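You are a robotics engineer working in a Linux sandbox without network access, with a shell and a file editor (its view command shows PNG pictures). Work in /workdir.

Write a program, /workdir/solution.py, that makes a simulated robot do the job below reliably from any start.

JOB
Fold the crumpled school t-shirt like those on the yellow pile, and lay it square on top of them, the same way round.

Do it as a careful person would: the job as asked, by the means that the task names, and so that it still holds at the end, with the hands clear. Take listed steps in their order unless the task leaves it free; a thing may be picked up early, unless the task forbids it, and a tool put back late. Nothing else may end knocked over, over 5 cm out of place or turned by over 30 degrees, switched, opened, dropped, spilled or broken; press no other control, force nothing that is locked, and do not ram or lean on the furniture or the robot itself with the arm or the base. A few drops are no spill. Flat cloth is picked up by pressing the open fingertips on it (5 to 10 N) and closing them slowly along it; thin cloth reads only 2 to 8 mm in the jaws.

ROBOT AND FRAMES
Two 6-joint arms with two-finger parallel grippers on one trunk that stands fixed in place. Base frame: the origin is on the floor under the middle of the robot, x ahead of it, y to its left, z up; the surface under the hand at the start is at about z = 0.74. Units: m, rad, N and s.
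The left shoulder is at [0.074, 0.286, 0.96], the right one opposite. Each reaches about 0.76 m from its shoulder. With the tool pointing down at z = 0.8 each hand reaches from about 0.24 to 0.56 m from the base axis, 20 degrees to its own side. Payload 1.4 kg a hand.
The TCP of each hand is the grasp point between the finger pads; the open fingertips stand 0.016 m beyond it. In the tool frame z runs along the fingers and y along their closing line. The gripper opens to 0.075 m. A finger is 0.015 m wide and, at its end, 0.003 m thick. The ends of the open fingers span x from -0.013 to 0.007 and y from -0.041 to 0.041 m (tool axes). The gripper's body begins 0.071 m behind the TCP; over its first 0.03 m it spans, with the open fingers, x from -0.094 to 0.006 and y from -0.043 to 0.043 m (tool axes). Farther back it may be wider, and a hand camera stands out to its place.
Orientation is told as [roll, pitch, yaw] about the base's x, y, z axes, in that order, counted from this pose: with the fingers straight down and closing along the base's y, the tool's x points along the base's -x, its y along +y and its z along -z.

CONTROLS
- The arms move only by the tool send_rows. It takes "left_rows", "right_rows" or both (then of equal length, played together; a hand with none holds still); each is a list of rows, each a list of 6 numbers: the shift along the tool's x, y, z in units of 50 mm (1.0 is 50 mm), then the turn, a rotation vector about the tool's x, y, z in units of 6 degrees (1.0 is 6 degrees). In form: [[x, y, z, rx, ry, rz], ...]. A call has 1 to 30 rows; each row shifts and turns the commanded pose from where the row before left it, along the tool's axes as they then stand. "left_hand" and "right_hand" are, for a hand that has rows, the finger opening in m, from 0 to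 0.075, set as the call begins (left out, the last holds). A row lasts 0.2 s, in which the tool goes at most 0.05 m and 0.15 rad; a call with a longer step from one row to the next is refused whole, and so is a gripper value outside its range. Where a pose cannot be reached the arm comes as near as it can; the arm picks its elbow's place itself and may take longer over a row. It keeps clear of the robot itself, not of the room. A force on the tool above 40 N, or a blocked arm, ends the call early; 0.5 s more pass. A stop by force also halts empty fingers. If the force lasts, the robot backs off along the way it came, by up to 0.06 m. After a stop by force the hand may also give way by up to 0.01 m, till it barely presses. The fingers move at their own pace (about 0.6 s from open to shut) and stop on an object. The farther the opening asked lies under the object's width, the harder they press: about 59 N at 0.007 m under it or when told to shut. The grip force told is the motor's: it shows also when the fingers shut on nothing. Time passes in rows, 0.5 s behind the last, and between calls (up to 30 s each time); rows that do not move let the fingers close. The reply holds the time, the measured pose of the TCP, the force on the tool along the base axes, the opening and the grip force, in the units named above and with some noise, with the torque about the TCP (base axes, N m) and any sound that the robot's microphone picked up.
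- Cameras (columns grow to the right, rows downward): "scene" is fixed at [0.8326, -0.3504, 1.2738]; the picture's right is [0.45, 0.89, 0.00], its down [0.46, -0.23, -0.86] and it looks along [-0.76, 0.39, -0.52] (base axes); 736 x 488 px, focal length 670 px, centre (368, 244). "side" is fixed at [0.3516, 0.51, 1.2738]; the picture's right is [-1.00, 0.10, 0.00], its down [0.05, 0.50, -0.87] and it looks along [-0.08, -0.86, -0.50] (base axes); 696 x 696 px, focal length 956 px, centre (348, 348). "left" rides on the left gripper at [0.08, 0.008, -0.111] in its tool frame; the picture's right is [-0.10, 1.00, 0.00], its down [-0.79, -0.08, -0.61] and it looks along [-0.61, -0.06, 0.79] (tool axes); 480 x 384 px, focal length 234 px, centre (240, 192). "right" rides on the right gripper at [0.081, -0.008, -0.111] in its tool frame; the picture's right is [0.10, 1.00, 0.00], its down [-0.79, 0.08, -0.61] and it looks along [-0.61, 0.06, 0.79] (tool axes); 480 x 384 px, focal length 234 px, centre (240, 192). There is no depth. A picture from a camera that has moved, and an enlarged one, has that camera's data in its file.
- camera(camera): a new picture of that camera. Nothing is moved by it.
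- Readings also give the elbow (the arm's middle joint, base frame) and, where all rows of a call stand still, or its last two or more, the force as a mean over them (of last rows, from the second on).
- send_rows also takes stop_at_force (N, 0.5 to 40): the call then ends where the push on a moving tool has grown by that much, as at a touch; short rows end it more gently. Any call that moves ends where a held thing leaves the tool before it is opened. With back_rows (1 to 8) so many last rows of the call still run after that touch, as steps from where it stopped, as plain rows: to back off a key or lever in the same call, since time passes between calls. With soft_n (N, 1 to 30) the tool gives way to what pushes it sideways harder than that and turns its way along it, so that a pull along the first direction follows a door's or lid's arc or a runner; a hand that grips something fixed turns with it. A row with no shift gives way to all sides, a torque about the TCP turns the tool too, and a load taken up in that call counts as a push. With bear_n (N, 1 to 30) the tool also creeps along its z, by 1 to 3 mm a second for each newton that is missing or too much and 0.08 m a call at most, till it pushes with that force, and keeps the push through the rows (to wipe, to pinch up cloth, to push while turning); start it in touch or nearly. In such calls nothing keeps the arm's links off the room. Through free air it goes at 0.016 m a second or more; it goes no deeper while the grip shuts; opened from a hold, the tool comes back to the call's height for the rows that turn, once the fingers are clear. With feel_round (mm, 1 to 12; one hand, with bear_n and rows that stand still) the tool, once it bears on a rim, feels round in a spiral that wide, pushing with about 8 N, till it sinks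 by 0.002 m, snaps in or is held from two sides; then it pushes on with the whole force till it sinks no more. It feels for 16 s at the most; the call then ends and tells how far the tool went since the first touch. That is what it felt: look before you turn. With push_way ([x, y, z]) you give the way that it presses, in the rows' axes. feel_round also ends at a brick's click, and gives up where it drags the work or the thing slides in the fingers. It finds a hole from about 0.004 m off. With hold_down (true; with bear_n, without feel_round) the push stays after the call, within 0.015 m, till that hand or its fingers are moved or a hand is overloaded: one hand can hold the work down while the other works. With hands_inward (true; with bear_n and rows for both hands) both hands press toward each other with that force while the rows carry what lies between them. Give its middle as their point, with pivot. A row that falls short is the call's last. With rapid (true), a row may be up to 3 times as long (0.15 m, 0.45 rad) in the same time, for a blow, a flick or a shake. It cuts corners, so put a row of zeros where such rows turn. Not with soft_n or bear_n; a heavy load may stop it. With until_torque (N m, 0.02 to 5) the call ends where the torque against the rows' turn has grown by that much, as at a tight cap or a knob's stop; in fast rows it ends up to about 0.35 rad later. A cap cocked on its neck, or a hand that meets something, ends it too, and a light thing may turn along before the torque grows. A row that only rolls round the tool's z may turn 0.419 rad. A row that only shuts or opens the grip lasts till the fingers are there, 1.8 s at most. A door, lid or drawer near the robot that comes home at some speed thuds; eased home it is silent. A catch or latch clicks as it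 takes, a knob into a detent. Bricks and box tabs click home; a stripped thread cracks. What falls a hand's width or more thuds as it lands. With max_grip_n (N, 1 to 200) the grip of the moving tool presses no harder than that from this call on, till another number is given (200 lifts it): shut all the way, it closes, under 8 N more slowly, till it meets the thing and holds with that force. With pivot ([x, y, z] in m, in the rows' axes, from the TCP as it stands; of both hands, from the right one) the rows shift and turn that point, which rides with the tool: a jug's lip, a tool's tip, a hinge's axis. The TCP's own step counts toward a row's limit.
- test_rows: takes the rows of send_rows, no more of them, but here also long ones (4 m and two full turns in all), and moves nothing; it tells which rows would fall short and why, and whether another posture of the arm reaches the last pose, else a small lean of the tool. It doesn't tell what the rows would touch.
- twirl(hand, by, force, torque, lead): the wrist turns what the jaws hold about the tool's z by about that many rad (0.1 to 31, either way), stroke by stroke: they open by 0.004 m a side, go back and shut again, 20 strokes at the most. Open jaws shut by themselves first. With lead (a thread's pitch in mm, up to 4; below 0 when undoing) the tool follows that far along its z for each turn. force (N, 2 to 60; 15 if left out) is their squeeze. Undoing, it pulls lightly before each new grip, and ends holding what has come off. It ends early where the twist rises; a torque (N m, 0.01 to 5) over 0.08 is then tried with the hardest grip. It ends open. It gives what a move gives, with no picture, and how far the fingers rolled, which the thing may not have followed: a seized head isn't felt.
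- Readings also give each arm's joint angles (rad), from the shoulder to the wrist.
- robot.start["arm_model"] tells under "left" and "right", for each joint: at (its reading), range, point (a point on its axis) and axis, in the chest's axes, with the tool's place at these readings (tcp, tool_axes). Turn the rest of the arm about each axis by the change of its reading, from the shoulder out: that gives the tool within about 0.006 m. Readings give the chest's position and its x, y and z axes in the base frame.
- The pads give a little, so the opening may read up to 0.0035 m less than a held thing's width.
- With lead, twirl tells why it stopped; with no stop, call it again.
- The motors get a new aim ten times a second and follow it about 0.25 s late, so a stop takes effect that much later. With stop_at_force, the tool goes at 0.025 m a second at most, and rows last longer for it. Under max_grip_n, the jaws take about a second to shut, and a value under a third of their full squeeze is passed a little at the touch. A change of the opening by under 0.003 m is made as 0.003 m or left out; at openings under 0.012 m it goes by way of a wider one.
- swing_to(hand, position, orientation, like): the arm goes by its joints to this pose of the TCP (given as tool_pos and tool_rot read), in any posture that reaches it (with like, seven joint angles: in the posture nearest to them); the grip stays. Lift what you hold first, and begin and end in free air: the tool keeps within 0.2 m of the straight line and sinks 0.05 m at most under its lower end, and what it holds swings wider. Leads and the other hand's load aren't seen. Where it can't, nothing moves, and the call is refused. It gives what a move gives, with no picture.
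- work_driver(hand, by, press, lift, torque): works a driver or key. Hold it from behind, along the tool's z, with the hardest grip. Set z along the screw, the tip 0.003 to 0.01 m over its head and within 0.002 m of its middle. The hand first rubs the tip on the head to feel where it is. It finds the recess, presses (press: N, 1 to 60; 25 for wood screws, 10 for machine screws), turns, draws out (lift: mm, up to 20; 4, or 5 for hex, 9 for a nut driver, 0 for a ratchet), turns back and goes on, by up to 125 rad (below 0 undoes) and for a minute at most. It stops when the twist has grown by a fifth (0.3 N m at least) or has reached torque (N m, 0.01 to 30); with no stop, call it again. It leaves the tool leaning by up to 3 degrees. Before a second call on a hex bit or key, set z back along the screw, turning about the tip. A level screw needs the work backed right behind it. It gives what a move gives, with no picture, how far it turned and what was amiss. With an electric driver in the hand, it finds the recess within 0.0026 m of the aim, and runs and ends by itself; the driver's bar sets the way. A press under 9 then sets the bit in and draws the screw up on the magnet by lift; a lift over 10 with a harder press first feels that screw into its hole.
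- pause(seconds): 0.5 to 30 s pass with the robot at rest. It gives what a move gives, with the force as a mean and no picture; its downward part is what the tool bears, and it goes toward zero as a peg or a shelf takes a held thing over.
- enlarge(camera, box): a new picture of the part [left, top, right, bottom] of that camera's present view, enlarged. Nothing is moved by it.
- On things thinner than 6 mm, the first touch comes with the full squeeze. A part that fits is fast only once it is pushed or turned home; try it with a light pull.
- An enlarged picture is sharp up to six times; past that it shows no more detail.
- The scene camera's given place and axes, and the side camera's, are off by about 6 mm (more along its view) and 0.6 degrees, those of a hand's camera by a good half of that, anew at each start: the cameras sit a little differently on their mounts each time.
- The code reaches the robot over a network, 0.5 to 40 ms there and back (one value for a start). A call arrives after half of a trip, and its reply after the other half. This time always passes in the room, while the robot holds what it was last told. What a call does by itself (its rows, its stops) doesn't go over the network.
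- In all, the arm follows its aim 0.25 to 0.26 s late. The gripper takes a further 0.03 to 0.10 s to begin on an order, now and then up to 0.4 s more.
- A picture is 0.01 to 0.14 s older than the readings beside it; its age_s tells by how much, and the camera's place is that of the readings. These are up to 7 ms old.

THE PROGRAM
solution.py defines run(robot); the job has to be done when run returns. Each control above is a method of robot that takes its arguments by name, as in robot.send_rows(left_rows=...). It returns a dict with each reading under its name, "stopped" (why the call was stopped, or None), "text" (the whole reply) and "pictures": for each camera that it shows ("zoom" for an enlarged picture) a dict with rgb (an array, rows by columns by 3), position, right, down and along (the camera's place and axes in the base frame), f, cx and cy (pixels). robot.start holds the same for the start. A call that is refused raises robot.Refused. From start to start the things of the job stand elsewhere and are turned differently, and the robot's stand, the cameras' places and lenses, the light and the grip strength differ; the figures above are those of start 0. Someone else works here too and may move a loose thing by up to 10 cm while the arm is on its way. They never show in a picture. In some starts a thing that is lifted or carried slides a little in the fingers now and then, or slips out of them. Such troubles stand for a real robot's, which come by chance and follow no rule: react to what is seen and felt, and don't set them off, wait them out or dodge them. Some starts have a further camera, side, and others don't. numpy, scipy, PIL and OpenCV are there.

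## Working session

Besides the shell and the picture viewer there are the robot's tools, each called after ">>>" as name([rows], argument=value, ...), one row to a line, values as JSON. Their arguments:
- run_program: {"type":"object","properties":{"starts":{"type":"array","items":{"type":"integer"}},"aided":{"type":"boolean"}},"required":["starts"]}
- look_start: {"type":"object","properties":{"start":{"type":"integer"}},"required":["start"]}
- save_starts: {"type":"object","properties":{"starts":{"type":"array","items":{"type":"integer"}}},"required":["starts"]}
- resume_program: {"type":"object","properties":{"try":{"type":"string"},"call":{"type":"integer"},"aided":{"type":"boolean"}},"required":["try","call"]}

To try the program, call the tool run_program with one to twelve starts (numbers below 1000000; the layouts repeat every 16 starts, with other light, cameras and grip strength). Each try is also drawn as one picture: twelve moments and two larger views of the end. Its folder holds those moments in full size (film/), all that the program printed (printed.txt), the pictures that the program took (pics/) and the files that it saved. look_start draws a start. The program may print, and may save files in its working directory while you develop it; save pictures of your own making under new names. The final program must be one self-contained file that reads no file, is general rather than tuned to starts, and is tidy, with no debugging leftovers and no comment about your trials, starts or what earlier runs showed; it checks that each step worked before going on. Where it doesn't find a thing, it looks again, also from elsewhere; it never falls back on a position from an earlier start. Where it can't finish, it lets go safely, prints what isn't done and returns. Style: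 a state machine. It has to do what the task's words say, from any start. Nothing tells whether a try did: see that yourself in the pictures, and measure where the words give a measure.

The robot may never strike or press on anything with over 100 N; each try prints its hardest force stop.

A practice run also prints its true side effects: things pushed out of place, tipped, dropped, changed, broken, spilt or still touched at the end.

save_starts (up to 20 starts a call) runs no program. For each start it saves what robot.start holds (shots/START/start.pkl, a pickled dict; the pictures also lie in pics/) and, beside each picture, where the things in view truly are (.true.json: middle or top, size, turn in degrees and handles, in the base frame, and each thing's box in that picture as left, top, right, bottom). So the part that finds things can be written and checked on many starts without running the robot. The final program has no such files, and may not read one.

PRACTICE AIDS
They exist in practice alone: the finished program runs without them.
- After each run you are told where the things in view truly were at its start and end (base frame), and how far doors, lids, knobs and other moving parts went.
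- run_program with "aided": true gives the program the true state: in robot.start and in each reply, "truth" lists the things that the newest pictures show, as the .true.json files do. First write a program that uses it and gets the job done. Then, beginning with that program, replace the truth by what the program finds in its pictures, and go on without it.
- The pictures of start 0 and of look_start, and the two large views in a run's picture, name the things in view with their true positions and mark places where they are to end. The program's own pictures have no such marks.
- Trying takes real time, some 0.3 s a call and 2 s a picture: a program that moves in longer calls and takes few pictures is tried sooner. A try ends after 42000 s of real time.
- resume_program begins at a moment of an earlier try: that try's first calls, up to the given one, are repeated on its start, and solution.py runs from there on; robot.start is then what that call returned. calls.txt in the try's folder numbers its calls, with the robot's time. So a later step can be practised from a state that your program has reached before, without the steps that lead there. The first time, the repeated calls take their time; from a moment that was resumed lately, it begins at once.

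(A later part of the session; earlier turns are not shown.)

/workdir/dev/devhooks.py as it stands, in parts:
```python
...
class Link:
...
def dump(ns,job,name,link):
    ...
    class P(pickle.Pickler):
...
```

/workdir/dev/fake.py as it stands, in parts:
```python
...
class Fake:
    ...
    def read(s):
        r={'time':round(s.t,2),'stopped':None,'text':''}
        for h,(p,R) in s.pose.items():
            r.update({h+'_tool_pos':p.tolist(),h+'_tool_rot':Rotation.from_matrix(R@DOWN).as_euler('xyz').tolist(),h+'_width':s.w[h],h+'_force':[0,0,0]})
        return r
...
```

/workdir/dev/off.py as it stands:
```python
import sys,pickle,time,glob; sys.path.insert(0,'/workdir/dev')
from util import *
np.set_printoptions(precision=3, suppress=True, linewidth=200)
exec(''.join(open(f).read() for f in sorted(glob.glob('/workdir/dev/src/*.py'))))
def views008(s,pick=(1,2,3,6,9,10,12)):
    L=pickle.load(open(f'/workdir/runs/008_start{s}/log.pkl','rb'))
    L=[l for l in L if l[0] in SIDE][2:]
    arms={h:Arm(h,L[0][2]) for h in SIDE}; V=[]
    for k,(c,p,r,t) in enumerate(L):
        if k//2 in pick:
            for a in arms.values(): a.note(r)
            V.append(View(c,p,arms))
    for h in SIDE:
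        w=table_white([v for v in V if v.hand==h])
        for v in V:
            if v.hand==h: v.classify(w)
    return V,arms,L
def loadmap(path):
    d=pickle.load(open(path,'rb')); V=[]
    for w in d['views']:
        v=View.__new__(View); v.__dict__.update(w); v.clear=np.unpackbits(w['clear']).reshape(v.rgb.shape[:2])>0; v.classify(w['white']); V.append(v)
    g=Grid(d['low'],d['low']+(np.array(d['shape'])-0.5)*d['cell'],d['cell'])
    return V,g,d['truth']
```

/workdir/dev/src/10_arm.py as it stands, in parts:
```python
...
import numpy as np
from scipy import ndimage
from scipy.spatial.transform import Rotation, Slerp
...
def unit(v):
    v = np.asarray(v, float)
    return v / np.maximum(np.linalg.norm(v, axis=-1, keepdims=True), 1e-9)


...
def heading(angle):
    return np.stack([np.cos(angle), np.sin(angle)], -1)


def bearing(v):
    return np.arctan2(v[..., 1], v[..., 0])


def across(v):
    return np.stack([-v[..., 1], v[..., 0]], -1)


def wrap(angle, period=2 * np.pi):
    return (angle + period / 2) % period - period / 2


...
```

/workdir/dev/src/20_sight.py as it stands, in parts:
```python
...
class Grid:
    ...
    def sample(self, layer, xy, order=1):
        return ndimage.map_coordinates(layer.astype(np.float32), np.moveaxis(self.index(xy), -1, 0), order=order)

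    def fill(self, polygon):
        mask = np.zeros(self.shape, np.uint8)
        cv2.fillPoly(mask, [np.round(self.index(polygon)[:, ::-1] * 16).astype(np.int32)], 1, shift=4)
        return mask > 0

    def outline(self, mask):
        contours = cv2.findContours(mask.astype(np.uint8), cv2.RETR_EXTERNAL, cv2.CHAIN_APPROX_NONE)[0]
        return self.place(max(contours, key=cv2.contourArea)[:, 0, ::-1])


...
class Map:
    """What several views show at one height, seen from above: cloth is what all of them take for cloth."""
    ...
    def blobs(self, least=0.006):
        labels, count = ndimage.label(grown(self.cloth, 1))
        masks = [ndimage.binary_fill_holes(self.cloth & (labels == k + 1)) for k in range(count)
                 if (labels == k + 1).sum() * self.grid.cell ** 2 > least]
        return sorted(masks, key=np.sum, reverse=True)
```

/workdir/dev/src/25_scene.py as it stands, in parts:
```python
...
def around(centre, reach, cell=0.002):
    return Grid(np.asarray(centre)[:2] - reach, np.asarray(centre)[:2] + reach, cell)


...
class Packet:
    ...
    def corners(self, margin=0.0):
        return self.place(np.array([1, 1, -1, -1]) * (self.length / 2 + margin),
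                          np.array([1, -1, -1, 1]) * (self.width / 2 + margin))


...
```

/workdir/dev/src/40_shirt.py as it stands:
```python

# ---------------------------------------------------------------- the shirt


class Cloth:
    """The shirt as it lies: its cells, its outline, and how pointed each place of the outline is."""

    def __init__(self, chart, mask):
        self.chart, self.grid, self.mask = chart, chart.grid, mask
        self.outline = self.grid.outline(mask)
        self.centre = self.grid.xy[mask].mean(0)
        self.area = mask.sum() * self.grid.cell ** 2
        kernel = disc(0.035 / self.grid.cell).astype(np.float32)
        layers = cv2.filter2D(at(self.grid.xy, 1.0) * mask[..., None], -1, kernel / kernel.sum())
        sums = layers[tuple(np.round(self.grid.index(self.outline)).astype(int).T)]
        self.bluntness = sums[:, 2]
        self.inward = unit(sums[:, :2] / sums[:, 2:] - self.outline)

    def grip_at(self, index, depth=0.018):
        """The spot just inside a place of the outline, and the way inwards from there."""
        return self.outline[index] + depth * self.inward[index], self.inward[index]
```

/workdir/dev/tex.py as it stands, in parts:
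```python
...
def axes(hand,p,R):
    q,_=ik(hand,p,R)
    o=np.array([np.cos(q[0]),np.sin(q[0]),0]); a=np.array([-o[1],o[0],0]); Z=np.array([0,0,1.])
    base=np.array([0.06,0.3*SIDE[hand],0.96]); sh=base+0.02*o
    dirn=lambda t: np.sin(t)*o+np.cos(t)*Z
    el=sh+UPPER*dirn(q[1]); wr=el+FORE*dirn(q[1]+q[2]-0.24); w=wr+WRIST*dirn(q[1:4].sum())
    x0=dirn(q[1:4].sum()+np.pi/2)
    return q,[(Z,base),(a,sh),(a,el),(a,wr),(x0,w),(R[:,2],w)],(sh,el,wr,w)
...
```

```bash
cd /workdir
cat >> dev/src/40_shirt.py <<'E'

    def tip_towards(self, way, near=None, within=0.09):
        """The place of the outline that lies farthest along a way, among those near a point."""
        score = self.outline @ unit(way) - 0.03 * self.bluntness
        if near is not None:
            score -= 3 * np.maximum(np.linalg.norm(self.outline - near, axis=1) - within, 0)
        return np.argmax(score)


# The flat shirt: how far each corner lies from the hem and from the middle line.
HEM, ARMPIT, CUFF, SLEEVE, SHOULDER, COLLAR, NECK = HALF_SHIRT = np.array(
    [(0, 0.16), (0.265, 0.16), (0.25, 0.218), (0.338, 0.255), (0.378, 0.135), (0.408, 0.055), (0.39, 0)])
SHIRT = np.r_[HALF_SHIRT, HALF_SHIRT[-2::-1] * [1, -1]]


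def beaded(corners, step=0.01):
    """Evenly spaced points along a chain of corners."""
    lengths = np.r_[0, np.cumsum(np.linalg.norm(np.diff(corners, axis=0), axis=1))]
    return np.stack([np.interp(np.arange(0, lengths[-1], step), lengths, column) for column in corners.T], -1)


class Frame:
    """Where the shirt's pattern lies: the middle of its hem, and the way from there to the collar."""

    def __init__(self, origin, way):
        self.origin, self.way = np.array(origin), unit(way)
        self.axes = np.array([self.way, across(self.way)])

    def place(self, local):
        return self.origin + np.asarray(local) @ self.axes

    def local(self, xy):
        return (np.asarray(xy)[..., :2] - self.origin) @ self.axes.T


def match_shirt(cloth):
    """The frame in which the body of the pattern covers the cloth best, and how well, up to one."""
    grid, patch = around(cloth.centre, 0.5, 0.008), around((0, 0), 0.32, 0.008)
    mask = cloth.grid.sample(cloth.mask, grid.xy)
    best = 0, None
    for angle in np.radians(np.arange(0, 360, 5)):
        frame = Frame(-0.2 * heading(angle), heading(angle))
        along, sideways = np.moveaxis(np.abs(frame.local(patch.xy) + [0.05, 0]) - [0.05, 0], -1, 0)
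        inside = patch.fill(frame.place(SHIRT))
        weights = inside * np.where((along < 0.27) & (sideways < 0.16), 1.0, 0.5)
        weights -= 1.0 * (~inside & (along < 0.2) & (along > -0.05) & (sideways < 0.22))
        score = cv2.matchTemplate(mask, (weights / weights[inside].sum()).astype(np.float32), cv2.TM_CCORR)
        if score.max() > best[0]:
            corner = grid.place(np.unravel_index(score.argmax(), score.shape))
            best = score.max(), Frame(corner - patch.low + frame.origin, frame.way)
    return best[1], best[0]


def settle(frame, cloth, points):
    """The frame adjusted so that points of the pattern lie on the cloth's outline, and how far each stays outside."""
    depth = cloth.grid.cell * (ndimage.distance_transform_edt(~cloth.mask) - ndimage.distance_transform_edt(cloth.mask))

    def moved(change):
        return Frame(frame.origin + change[:2], heading(bearing(frame.way) + change[2] / 0.2))

    def misses(change):
        return cloth.grid.sample(depth, moved(change[:3] * 0.01).place(points))

    found = optimize.least_squares(misses, np.full(3, 0.1), loss='cauchy', f_scale=0.005, diff_step=0.05)
    return moved(found.x * 0.01), found.fun
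E
sed -i 's/^from scipy import ndimage/from scipy import ndimage, optimize/' dev/src/10_arm.py
cat > /tmp/t1.py <<'E'
exec(open('/workdir/dev/off.py').read())
import devhooks,re,os
C=[]
for f in sorted(glob.glob('/workdir/runs/009*/m*.pkl')):
    if not re.search('diag|sleeves|hems|again',f): continue
    V,g,t=loadmap(f); M=Map(V,g); bl=M.blobs(); c=np.mean(t['own_corners'],0)[:2]
    m=min(bl,key=lambda b:np.linalg.norm(g.xy[b].mean(0)-c)); M.views=[]; M.colour=M.colour.astype('f2')
    C.append((f.split('start')[1][:-4],M,m,t))
pickle.dump(C,open('/tmp/c009.pkl','wb'))
E
python /tmp/t1.py; cat > /tmp/t2.py <<'E'
exec(open('/workdir/dev/off.py').read())
R=[]
for n,M,m,t in pickle.load(open('/tmp/c009.pkl','rb')):
    c=Cloth(M,m); t0=time.time(); F,sc=match_shirt(c); P=np.array(t['own_corners'])[:,:2]
    w=unit(P[2:].mean(0)-P[:2].mean(0)); ang=np.degrees(wrap(bearing(F.way)-bearing(w)))
    e=[]
    for s in(1,-1):
        h=c.outline[c.tip_towards(F.axes.T@[-1,s],F.place(HEM*[1,s]))]; sl=c.outline[c.tip_towards(F.axes.T@[0.3,s],F.place(SLEEVE*[1,s]),0.12)]
        e+=[np.linalg.norm(P[:2]-h,axis=1).min(),np.linalg.norm(P[2:]-sl,axis=1).min()]
    R.append((round(sc,2),n,round(c.area,3),t['lies_open'],int(ang),(np.array(e)*100).astype(int).tolist(),int((M.badge&m).sum()*4/100)))
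for r in sorted(R,reverse=True): print(*r)
print(time.time()-t0, cv2.contourArea(SHIRT.astype('f4')))
E
python /tmp/t2.py
```

```text
0.86 3/m0130_sleeves 0.123 0.83 1 [0, 0, 0, 1] 15
0.85 0/m0113_again 0.116 0.79 4 [0, 1, 0, 5] 0
0.84 12/m0082_sleeves 0.114 0.78 0 [0, 3, 1, 0] 15
0.83 12/m0096_hems 0.117 0.79 1 [1, 0, 2, 1] 0
0.82 9/m0072_sleeves 0.108 0.74 -1 [0, 0, 0, 1] 15
0.81 15/m0092_hems 0.113 0.76 0 [3, 1, 2, 5] 15
0.8 4/m0108_sleeves 0.106 0.75 1 [0, 1, 1, 1] 0
0.8 3/m0148_hems 0.111 0.74 -3 [0, 0, 1, 4] 0
0.8 10/m0123_hems 0.108 0.73 3 [3, 3, 3, 8] 13
0.79 3/m0164_again 0.102 0.69 -10 [0, 0, 0, 3] 0
0.79 2/m0197_again 0.105 0.71 -7 [0, 0, 0, 3] 19
0.79 2/m0180_hems 0.107 0.71 -1 [2, 3, 2, 4] 15
0.78 4/m0122_hems 0.109 0.77 -2 [3, 1, 2, 1] 0
0.77 7/m0141_again 0.098 0.68 2 [0, 0, 0, 0] 9
0.77 15/m0111_again 0.099 0.67 -3 [0, 0, 0, 2] 16
0.77 1/m0100_diag 0.096 0.65 3 [0, 3, 1, 1] 2
0.77 0/m0096_hems 0.104 0.69 168 [26, 30, 32, 13] 0
0.76 9/m0106_again 0.098 0.68 3 [0, 1, 0, 0] 0
0.76 9/m0086_hems 0.103 0.7 -11 [2, 1, 1, 6] 0
0.76 7/m0127_hems 0.101 0.72 4 [0, 3, 0, 0] 20
0.75 7/m0099_diag 0.092 0.63 -4 [0, 1, 0, 4] 21
0.72 10/m0140_again 0.089 0.62 -91 [27, 5, 0, 26] 13
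0.71 7/m0113_sleeves 0.09 0.6 4 [0, 4, 0, 1] 9
0.71 2/m0166_sleeves 0.089 0.68 -3 [1, 3, 2, 0] 0
0.7 12/m0110_again 0.088 0.61 0 [0, 0, 0, 2] 0
0.63 9/m0058_diag 0.082 0.56 -40 [18, 14, 5, 21] 6
0.61 12/m0065_diag 0.078 0.55 134 [28, 33, 30, 4] 14
0.6 15/m0075_sleeves 0.075 0.51 -1 [0, 8, 0, 0] 17
0.58 7/m0058_diag 0.072 0.5 -24 [0, 2, 0, 9] 0
0.58 5/m0058_diag 0.071 0.48 -150 [26, 13, 7, 35] 0
0.58 2/m0149_diag 0.076 0.52 110 [9, 30, 17, 1] 0
0.56 3/m0112_diag 0.072 0.48 37 [2, 17, 6, 19] 0
0.55 10/m0109_sleeves 0.068 0.46 17 [1, 7, 0, 1] 0
0.54 8/m0072_sleeves 0.07 0.47 -44 [0, 1, 0, 23] 0
0.51 4/m0094_diag 0.062 0.46 -10 [2, 1, 0, 1] 0
0.5 15/m0058_diag 0.06 0.39 -117 [28, 17, 0, 11] 0
0.5 10/m0058_diag 0.062 0.44 -94 [24, 14, 0, 19] 0
0.48 4/m0136_again 0.06 0.45 52 [11, 7, 18, 13] 0
0.48 2/m0106_diag 0.061 0.42 172 [27, 25, 36, 14] 0
0.47 0/m0077_sleeves 0.059 0.39 -38 [0, 0, 2, 10] 0
0.46 0/m0061_diag 0.057 0.4 91 [2, 2, 28, 2] 0
0.45 8/m0086_hems 0.055 0.38 22 [0, 14, 5, 11] 0
0.43 8/m0058_diag 0.051 0.36 102 [0, 6, 30, 2] 0
0.43 3/m0071_diag 0.055 0.39 53 [3, 17, 6, 1] 0
0.42 10/m0092_diag 0.05 0.33 -111 [26, 12, 0, 18] 0
0.35 1/m0061_diag 0.042 0.35 176 [23, 27, 32, 17] 0
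0.28 2/m0061_diag 0.032 0.25 -47 [14, 4, 3, 25] 0
0.06711721420288086 0.14106399474596976
```

```bash
cd /workdir; ls; wc -l dev/src/*.py dev/*.py
```

```text
dev
pics
runs
shots
solution.py
start0
  229 dev/src/10_arm.py
  227 dev/src/20_sight.py
   98 dev/src/25_scene.py
  240 dev/src/30_move.py
   86 dev/src/40_shirt.py
  177 dev/src/50_job.py
   72 dev/bot.py
   11 dev/build.py
   93 dev/devhooks.py
   21 dev/exp1.py
   56 dev/fake.py
   33 dev/kin.py
   11 dev/maps.py
   23 dev/off.py
   14 dev/show.py
   89 dev/tex.py
   41 dev/util.py
 1521 total
```

```bash
cd /workdir; cat dev/src/10_arm.py dev/src/20_sight.py
```

```text
import cv2
import numpy as np
from scipy import ndimage, optimize
from scipy.spatial.transform import Rotation, Slerp

# ---------------------------------------------------------------- the arms

TABLE = 0.74
SIDE = {'left': 1.0, 'right': -1.0}
OTHER = {'left': 'right', 'right': 'left'}
UP = np.array([0.0, 0.0, 1.0])
DOWN = np.diag([-1.0, 1.0, -1.0])
UPPER, FORE, FORE_BEND, WRIST, HAND, HAND_OFFSET = 0.264, 0.2522, 0.240, 0.0739, 0.1665, 0.0436
LIMITS = np.array([[-2.0, -1.536, 0.0, -1.536, -1.536, -2.059], [2.0, 2.059, 2.75, 1.536, 1.536, 2.059]])
FINGERTIP = np.array([-0.003, 0.0, 0.016])
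HAND_CAMERA = np.array([0.08, 0.0, -0.111])
SHELF = np.array([[-0.15, -0.44, 0.80], [0.16, 0.44, 0.865]])
OPEN = 0.075
# Spheres (tool axes, radius) that enclose the gripper and its camera.
GRIPPER_BALLS = np.array([[-0.004, 0, -0.004, 0.016], [-0.015, 0, -0.035, 0.028], [-0.022, 0.022, -0.08, 0.032],
                          [-0.022, -0.022, -0.08, 0.032], [-0.068, 0.022, -0.078, 0.03], [-0.068, -0.022, -0.078, 0.03],
                          [-0.044, 0, -0.125, 0.04], [0.03, 0, -0.118, 0.016], [0.083, 0, -0.116, 0.024]])
# Spread of the arm's errors: six joint zeros, the wrist's give under the gripper's weight, the camera's mount.
ERROR_SPREAD = np.r_[np.radians([0.5, 0.25, 0.25, 2.7, 1.5, 2.1, 0.45]), [0.003] * 3, np.radians([0.28] * 3)]
MID_REACH = np.array([0.45, 0.3, 0.9])


def unit(v):
    v = np.asarray(v, float)
    return v / np.maximum(np.linalg.norm(v, axis=-1, keepdims=True), 1e-9)


def dot(a, b):
    return (a * b).sum(-1)


def heading(angle):
    return np.stack([np.cos(angle), np.sin(angle)], -1)


def bearing(v):
    return np.arctan2(v[..., 1], v[..., 0])


def across(v):
    return np.stack([-v[..., 1], v[..., 0]], -1)


def wrap(angle, period=2 * np.pi):
    return (angle + period / 2) % period - period / 2


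def at(xy, z):
    xy = np.asarray(xy, float)[..., :2]
    return np.concatenate([xy, np.broadcast_to(np.asarray(z, float), xy.shape[:-1])[..., None]], -1)


def turn(vector):
    vector = np.asarray(vector, float)
    return Rotation.from_rotvec(vector.reshape(-1, 3)).as_matrix().reshape(vector.shape + (3,))


def shoulder_axis(hand):
    return np.array([0.06, 0.3 * SIDE[hand], 0.96])


def posed(yaw, lean=(0.0, 0.0)):
    """Fingers down and turned by yaw, then swung by the length of lean towards its direction."""
    yaw = np.asarray(yaw, float)
    return turn(at(-across(np.asarray(lean, float)), 0.0)) @ turn(yaw[..., None] * UP) @ DOWN


def forward(hand, q):
    """Tool place and axes for joint angles, with the joints' places and axes."""
    out, side = at(heading(q[..., 0]), 0.0), at(across(heading(q[..., 0])), 0.0)

    def link(angle):
        return np.sin(angle)[..., None] * out + np.cos(angle)[..., None] * UP

    pitch = q[..., 1:4].sum(-1)
    base = shoulder_axis(hand) + 0 * out
    shoulder = base + 0.02 * out
    elbow = shoulder + UPPER * link(q[..., 1])
    wrist = elbow + FORE * link(q[..., 1] + q[..., 2] - FORE_BEND)
    centre = wrist + WRIST * link(pitch)
    hinge = link(pitch + np.pi / 2)
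    z = np.cos(q[..., 4:5]) * link(pitch) + np.sin(q[..., 4:5]) * side
    x = np.cos(q[..., 5:6]) * hinge + np.sin(q[..., 5:6]) * np.cross(z, hinge)
    places = np.stack([base, shoulder, elbow, wrist, centre, centre], -2)
    axes = np.stack([UP + 0 * out, side, side, side, hinge, z], -2)
    return centre + HAND * z + HAND_OFFSET * x, np.stack([x, np.cross(z, x), z], -1), places, axes


def inverse(hand, p, R):
    """Joint angles for a tool pose, and how far they stay inside the arm's range."""
    x, z = R[..., 0], R[..., 2]
    w = p - HAND * z - HAND_OFFSET * x - shoulder_axis(hand)
    swing = bearing(w)
    out, side = at(heading(swing), 0.0), at(across(heading(swing)), 0.0)
    pitch = wrap(np.arctan2(dot(z, out), z[..., 2]) - 2.2) + 2.2
    r = np.hypot(w[..., 0], w[..., 1]) - 0.02 - WRIST * np.sin(pitch)
    h = w[..., 2] - WRIST * np.cos(pitch)
    span = np.hypot(r, h)
    bend = np.arccos(np.clip((span ** 2 - UPPER ** 2 - FORE ** 2) / (2 * UPPER * FORE), -1, 1))
    shoulder = np.arctan2(r, h) - np.arctan2(FORE * np.sin(bend), UPPER + FORE * np.cos(bend))
    hinge = np.cos(pitch)[..., None] * out - np.sin(pitch)[..., None] * UP
    q = np.stack([swing, shoulder, bend + FORE_BEND, pitch - shoulder - bend - FORE_BEND,
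                  np.arcsin(np.clip(dot(z, side), -1, 1)), np.arctan2(dot(np.cross(hinge, x), z), dot(hinge, x))], -1)
    inside = np.minimum(q - LIMITS[0], LIMITS[1] - q).min(-1)
    return q, np.minimum(inside, 10 * (UPPER + FORE - span))


def balls(hand, q):
    """Centres and radii of spheres that enclose the arm; the gripper's come first."""
    p, R, places, axes = forward(hand, q)
    shoulder, elbow, wrist, centre = (places[..., k, :] for k in (1, 2, 3, 4))
    links = [centre, centre - 0.05 * axes[..., 4, :], (wrist + centre) / 2]
    links += [wrist + (elbow - wrist) * s for s in np.linspace(0, 1, 6)]
    links += [elbow + (shoulder - elbow) * s for s in np.linspace(0.2, 1.3, 6)]
    gripper = p[..., None, :] + np.einsum('...ij,kj->...ki', R, GRIPPER_BALLS[:, :3])
    return (np.concatenate([gripper, np.stack(links, -2)], -2),
            np.r_[GRIPPER_BALLS[:, 3], [0.043] * 3, [0.048] * 6, [0.04] * 6])


def gap_between(one, two):
    distance = np.linalg.norm(one[0][..., :, None, :] - two[0][..., None, :, :], axis=-1)
    return (distance - one[1][:, None] - two[1]).min((-1, -2))


def own_gap(hand, q):
    """Least distance of the hand from the shelf, the mast, the table and its own upper arm."""
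    centres, radii = balls(hand, q)
    near, size = centres[..., :12, :], radii[:12]
    shelf = np.linalg.norm(np.maximum(np.maximum(SHELF[0] - near, near - SHELF[1]), 0), axis=-1) - size
    mast = np.linalg.norm(centres[..., :2] - [-0.03, 0.0], axis=-1) - radii - 0.03
    table = near[..., 2:, 2] - size[2:] - TABLE
    arm = gap_between((centres[..., :9, :], radii[:9]), (centres[..., 15:, :], radii[15:]))
    return np.minimum(np.minimum(shelf.min(-1), mast.min(-1)), np.minimum(table.min(-1), arm))


def joint_effects(hand, p, R):
    """How an error of each joint, and the wrist's give, shift and turn the tool."""
    _, _, places, axes = forward(hand, inverse(hand, p, R)[0])
    effects = np.concatenate([np.cross(axes, p[..., None, :] - places), axes], -1)
    lever = places[..., 4, :] + 0.047 * R[..., 2] - places[..., 3, :]
    torque = dot(axes[..., 3, :], np.cross(lever, -11.8 * UP))
    return np.concatenate([effects, effects[..., 3:4, :] * torque[..., None, None]], -2)


def error_basis(hand, p, R):
    """How each of the arm's errors shifts and turns the tool (or its camera); at mid reach its place reads true."""
    joints = joint_effects(hand, p, R)
    joints[..., :3] -= joint_effects(hand, MID_REACH * [1, SIDE[hand], 1], DOWN)[:, :3]
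    tool = np.swapaxes(R, -1, -2)
    mount = np.concatenate([np.concatenate([tool, 0 * tool], -1),
                            np.concatenate([np.cross(tool, -(R @ HAND_CAMERA)[..., None, :]), tool], -1)], -2)
    return np.swapaxes(np.concatenate([joints, mount], -2), -1, -2)


class Arm:
    """One arm: its commanded pose, and the map between poses as read and true fingertip poses."""

    def __init__(self, hand, reading):
        self.hand = hand
        self.errors = np.zeros(len(ERROR_SPREAD))
        self.note(reading)
        self.aim = self.read
        self.unsure = True
        self.holding = False
        self.white = None

    def note(self, reading):
        angles = reading[self.hand + '_tool_rot']
        self.read = np.array(reading[self.hand + '_tool_pos']), Rotation.from_euler('xyz', angles).as_matrix() @ DOWN
        self.width = reading[self.hand + '_width']

    def _offset(self, p, R):
        return error_basis(self.hand, p, R)[..., :7] @ self.errors[:7]

    def true(self, p, R):
        d = self._offset(p, R)
        R = turn(d[..., 3:]) @ R
        return p + d[..., :3] + R @ FINGERTIP, R

    def command(self, tip, R):
        p = tip - R @ FINGERTIP
        aim = p, R
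        for _ in range(2):
            d = self._offset(*aim)
            aim = p - d[..., :3], turn(-d[..., 3:]) @ R
        return aim

    def solve(self, tip, R):
        """Joint angles for true fingertip poses and their slack: below zero a pose cannot be taken."""
        tip, R = np.broadcast_arrays(tip[..., None], R)
        q, inside = inverse(self.hand, *self.command(tip[..., 0], R))
        return q, np.minimum(inside - 0.05, 10 * own_gap(self.hand, q))

    @property
    def pose(self):
        return self.true(*self.aim)

    @property
    def tip(self):
        return self.true(*self.read)[0]

    @property
    def joints(self):
        return inverse(self.hand, *self.aim)[0]

    @property
    def balls(self):
        return balls(self.hand, self.joints)

    def axes_along(self, tips, yaws, firm=0.3):
        """Tool axes for a path: within reach, changing and leaning little, and as near these yaws as firm asks."""
        leans, turns = (np.radians(a.ravel()) for a in np.meshgrid(np.arange(-24, 91, 8), np.arange(-120, 121, 15)))
        outward = unit(tips[:, :2] - shoulder_axis(self.hand)[:2])
        options = posed(np.asarray(yaws)[:, None] + turns, outward[:, None] * leans[:, None])
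        costs = 100 * np.maximum(0.02 - self.solve(tips[:, None], options)[1], 0) + 0.15 * leans ** 2 + firm * turns ** 2
        totals, before, choices = np.zeros(1), self.pose[1][None], []
        for R, cost in zip(options, costs):
            steps = totals[:, None] + 2 * (3 - before.reshape(-1, 9) @ R.reshape(-1, 9).T)
            choices.append(steps.argmin(0))
            totals, before = steps.min(0) + cost, R
        picks = [totals.argmin()]
        for choice in choices[:0:-1]:
            picks.append(choice[picks[-1]])
        return options[np.arange(len(tips)), picks[::-1]]

# ---------------------------------------------------------------- pictures and maps

# The open gripper in the left hand's picture, in focal lengths from the centre; mirrored for the right.
GRIPPER_OUTLINE = (np.array([(172, 154), (188, 164), (190, 294), (228, 292), (230, 266), (294, 262), (285, 152),
                             (301, 144), (440, 272), (424, 320), (396, 420), (98, 420), (102, 342), (50, 284)])
                   - [240, 192]) / 233.6


def disc(radius):
    size = 2 * int(round(radius)) + 1
    return cv2.getStructuringElement(cv2.MORPH_ELLIPSE, (size, size))


def grown(mask, radius):
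    """The mask widened by so many cells, or narrowed for a radius below zero."""
    change = cv2.dilate if radius > 0 else cv2.erode
    return change(mask.astype(np.uint8), disc(abs(radius))) > 0


def blur(image, sigma):
    return cv2.GaussianBlur(image.astype(np.float32), (0, 0), sigma)


class Grid:
    """Square cells over a part of the table; rows run along x and columns along y."""

    def __init__(self, low, high, cell):
        self.low, self.cell = np.array(low, float), cell
        self.shape = tuple(np.ceil((np.array(high) - self.low) / cell).astype(int))
        self.xy = self.place(np.moveaxis(np.indices(self.shape), 0, -1))

    def place(self, index):
        return self.low + np.asarray(index) * self.cell

    def index(self, xy):
        return (np.asarray(xy)[..., :2] - self.low) / self.cell

    def sample(self, layer, xy, order=1):
        return ndimage.map_coordinates(layer.astype(np.float32), np.moveaxis(self.index(xy), -1, 0), order=order)

    def fill(self, polygon):
        mask = np.zeros(self.shape, np.uint8)
        cv2.fillPoly(mask, [np.round(self.index(polygon)[:, ::-1] * 16).astype(np.int32)], 1, shift=4)
        return mask > 0

    def outline(self, mask):
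        contours = cv2.findContours(mask.astype(np.uint8), cv2.RETR_EXTERNAL, cv2.CHAIN_APPROX_NONE)[0]
        return self.place(max(contours, key=cv2.contourArea)[:, 0, ::-1])


class View:
    """A hand camera's picture, with the pixels that show cloth and those that the robot hides."""

    def __init__(self, hand, picture, arms):
        self.hand, self.read = hand, arms[hand].read
        self.rgb = np.asarray(picture['rgb'])
        self.f, self.centre = picture['f'], np.array([picture['cx'], picture['cy']]) - 0.5
        self.given = np.array(picture['position']), np.array([picture[k] for k in ('right', 'down', 'along')])
        self.basis = error_basis(hand, *self.read)
        self.correct(self.basis @ arms[hand].errors)
        self.clear = self._unhidden(arms[OTHER[hand]])

    def correct(self, offset):
        self.offset = offset
        R = turn(offset[3:])
        self.pivot = self.read[0] + offset[:3]
        self.position, self.axes = self.pivot + R @ (self.given[0] - self.read[0]), self.given[1] @ R.T

    def project(self, points):
        local = (points - self.position) @ self.axes.T
        depth = np.maximum(local[..., 2:], 1e-3)
        return self.centre + self.f * local[..., :2] / depth

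    def ground(self, pixels, z=TABLE):
        rays = at((pixels - self.centre) / self.f, 1.0) @ self.axes
        return self.position + rays * (z - self.position[2]) / rays[..., 2:]

    def flat(self, layer, grid, z=TABLE):
        pixels = self.project(at(grid.xy, z)).astype(np.float32)
        return cv2.remap(layer.astype(np.float32), pixels, None, cv2.INTER_LINEAR)

    def quality(self, grid, z=TABLE):
        """For each cell, the squared sine of the angle under which it is seen; zero where it is not."""
        rays = at(grid.xy, z) - self.position
        return rays[..., 2] ** 2 / dot(rays, rays) * (self.flat(self.clear, grid, z) > 0.99)

    def _unhidden(self, other):
        hidden = np.zeros(self.rgb.shape[:2], np.uint8)
        outline = self.centre + self.f * GRIPPER_OUTLINE * [SIDE[self.hand], 1]
        cv2.fillPoly(hidden, [outline.astype(np.int32)], 1)
        centres, radii = balls(other.hand, inverse(other.hand, *other.read)[0])
        ring = at(heading(np.linspace(0, 2 * np.pi, 12, endpoint=False)), 0.0)
        shell = np.r_[ring, np.roll(ring, 1, 1), np.roll(ring, 2, 1)]
        solids = [centre + shell * (radius + 0.012) for centre, radius in zip(centres, radii)]
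        solids.append(np.stack(np.meshgrid(*np.linspace(*SHELF, 12).T), -1).reshape(-1, 3))
        for points in solids:
            points = points[(points - self.position) @ self.axes[2] > 0.03]
            if len(points) > 2:
                cv2.fillConvexPoly(hidden, cv2.convexHull(self.project(points).astype(np.int32)), 1)
        hidden[[0, -1]] = hidden[:, [0, -1]] = 1
        return hidden == 0

    def classify(self, white):
        self.colour = (blur(self.rgb, 0.7) + 2) / white
        red, green, blue = np.moveaxis(self.colour, -1, 0)
        self.light = self.colour.mean(-1)
        self.pale = self.colour.min(-1) > 0.72 * self.colour.max(-1)
        self.cloth = (blue < 0.72 * green) & (green > 0.68 * red) & (self.light > 0.06)
        self.badge = (green > 1.1 * red) & (blue < 0.85 * green) & (self.light > 0.15)
        self.cloth |= self.badge

    def grain(self, grid):
        """The faint mottling of the bare table, seen from above, and where it was seen."""
        bare = self.clear & ~grown(self.cloth, 5)
        bare &= grown(grown(self.pale & (self.light > 0.58), 3), -7)
        seen = (self.flat(bare, grid) > 0.99).astype(np.float32)
        level = self.flat(np.log(self.rgb.mean(-1) + 3), grid) * seen
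        wide = blur(seen, 6) + 1e-6
        fine = (blur(level, 1.2) / (blur(seen, 1.2) + 1e-6) - blur(level, 6) / wide) * seen
        return np.clip((fine - blur(fine, 6) / wide) * seen, -0.03, 0.03), seen


def table_white(views):
    """The table's colour as one camera shows it: that of the brightest pale pixels in its views."""
    pixels = np.concatenate([view.rgb[view.clear][::7] for view in views]) + 2.0
    pixels = pixels[pixels.min(1) > 0.55 * pixels.max(1)]
    light = pixels.mean(1)
    return np.median(pixels[light > 0.8 * np.percentile(light, 98)], 0).astype(np.float32)


def match_grain(one, two, half=14, reach=24):
    """Cells of two views that show the same patch of the table."""
    box, pairs = (2 * half, 2 * half), []
    usable = (cv2.blur(one[1], box) > 0.8) & (cv2.blur(two[1], box) > 0.5)
    edge = half + reach
    usable[:edge] = usable[-edge:] = usable[:, :edge] = usable[:, -edge:] = False
    for i, j in np.argwhere(usable[::half, ::half]) * half:
        patch = one[0][i - half:i + half, j - half:j + half]
        if (np.abs(patch) > 0.0299).mean() > 0.03:
            continue
        score = cv2.matchTemplate(two[0][i - edge:i + edge, j - edge:j + edge], patch, cv2.TM_CCORR_NORMED)
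        _, best, _, (u, v) = cv2.minMaxLoc(score)
        if best > 0.55 and 0 < min(u, v) and max(u, v) < 2 * reach:
            before, after = score[[v - 1, v], [u, u - 1]], score[[v + 1, v], [u, u + 1]]
            shift = np.array([v, u]) - reach + 0.5 * (before - after) / (before + after - 2 * best - 1e-9)
            pairs.append([i, j, i + shift[0], j + shift[1]])
    if len(pairs) < 4:
        return np.zeros((0, 4))
    pairs = np.array(pairs) - 0.5
    model, agreed = cv2.estimateAffinePartial2D(pairs[:, :2].copy(), pairs[:, 2:].copy(), ransacReprojThreshold=2.5)
    if model is None or agreed.sum() < 4:
        return np.zeros((0, 4))
    return pairs[agreed[:, 0] > 0]


def ground_with_slope(view, pixels):
    """Where pixels meet the table, and how that changes with the view's offset."""
    points = view.ground(pixels)
    rays = points - view.position
    slide = np.concatenate([np.broadcast_to(np.eye(2), (len(points), 2, 2)), -(rays[:, :2] / rays[:, 2:])[..., None]], 2)
    swing = np.swapaxes(np.cross(np.eye(3), (points - view.pivot)[:, None]), 1, 2)
    return points[:, :2], np.concatenate([slide, slide @ swing], 2)


def calibrate(views, arms, grid):
    """Fit both arms' errors so that all views agree on the table; returns the table points they agree on."""
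    count = len(ERROR_SPREAD)
    basis = np.zeros((6 * len(views), 2 * count))
    for k, view in enumerate(views):
        first = count * (view.hand == 'right')
        basis[6 * k:6 * k + 6, first:first + count] = view.basis
    spread = np.tile(ERROR_SPREAD, 2) ** 2
    play = np.tile([0.0008] * 3 + [0.0035] * 3, len(views)) ** 2
    prior = np.linalg.inv(basis * spread @ basis.T + np.diag(play))
    offsets = np.concatenate([view.offset for view in views])
    for _ in range(2):
        grains = [view.grain(grid) for view in views]
        links = []
        for i, j in zip(*np.triu_indices(len(views), 1)):
            pairs = match_grain(grains[i], grains[j])
            if len(pairs):
                links.append((i, j, views[i].project(at(grid.place(pairs[:, :2]), TABLE)),
                              views[j].project(at(grid.place(pairs[:, 2:]), TABLE))))
        for step in range(8):
            normal, pull, agreed = prior.copy(), prior @ offsets, [np.zeros((0, 2))]
            for i, j, one, two in links:
                (a, slope_a), (b, slope_b) = ground_with_slope(views[i], one), ground_with_slope(views[j], two)
                miss = np.linalg.norm(a - b, axis=1)
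                weight = 1 / (1 + (miss / max(0.002, 0.02 * 0.5 ** step)) ** 2) / 0.003 ** 2
                slope, rows = np.concatenate([slope_a, -slope_b], 2), np.r_[6 * i:6 * i + 6, 6 * j:6 * j + 6]
                normal[np.ix_(rows, rows)] += np.einsum('n,nia,nib->ab', weight, slope, slope)
                pull[rows] += np.einsum('n,nia,ni->a', weight, slope, a - b)
                agreed.append(a[miss < 0.003] if np.median(miss) < 0.003 else a[:0])
            offsets = offsets - np.linalg.solve(normal, pull)
            for view, offset in zip(views, offsets.reshape(-1, 6)):
                view.correct(offset)
    errors = spread * (basis.T @ prior @ offsets)
    arms['left'].errors, arms['right'].errors = errors[:count], errors[count:]
    return np.concatenate(agreed)


class Map:
    """What several views show at one height, seen from above: cloth is what all of them take for cloth."""

    def __init__(self, views, grid, z=TABLE + 0.004):
        self.grid, self.views = grid, views
        self.seen = np.zeros(grid.shape, bool)
        bare, best = np.zeros(grid.shape, bool), np.zeros(grid.shape)
        self.colour, self.badge = np.zeros(grid.shape + (3,), np.float32), np.zeros(grid.shape, bool)
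        for view in views:
            quality = view.quality(grid, z)
            seen = quality > 0.06
            self.seen |= seen
            bare |= seen & (view.flat(view.cloth, grid, z) < 0.5)
            better = seen & (quality > best)
            best[better] = quality[better]
            self.colour[better] = view.flat(view.colour, grid, z)[better]
            self.badge |= seen & (view.flat(view.badge, grid, z) > 0.5)
        self.cloth = grown(grown(self.seen & ~bare, -1), 1)
        self.badge &= self.cloth

    def blobs(self, least=0.006):
        labels, count = ndimage.label(grown(self.cloth, 1))
        masks = [ndimage.binary_fill_holes(self.cloth & (labels == k + 1)) for k in range(count)
                 if (labels == k + 1).sum() * self.grid.cell ** 2 > least]
        return sorted(masks, key=np.sum, reverse=True)
```

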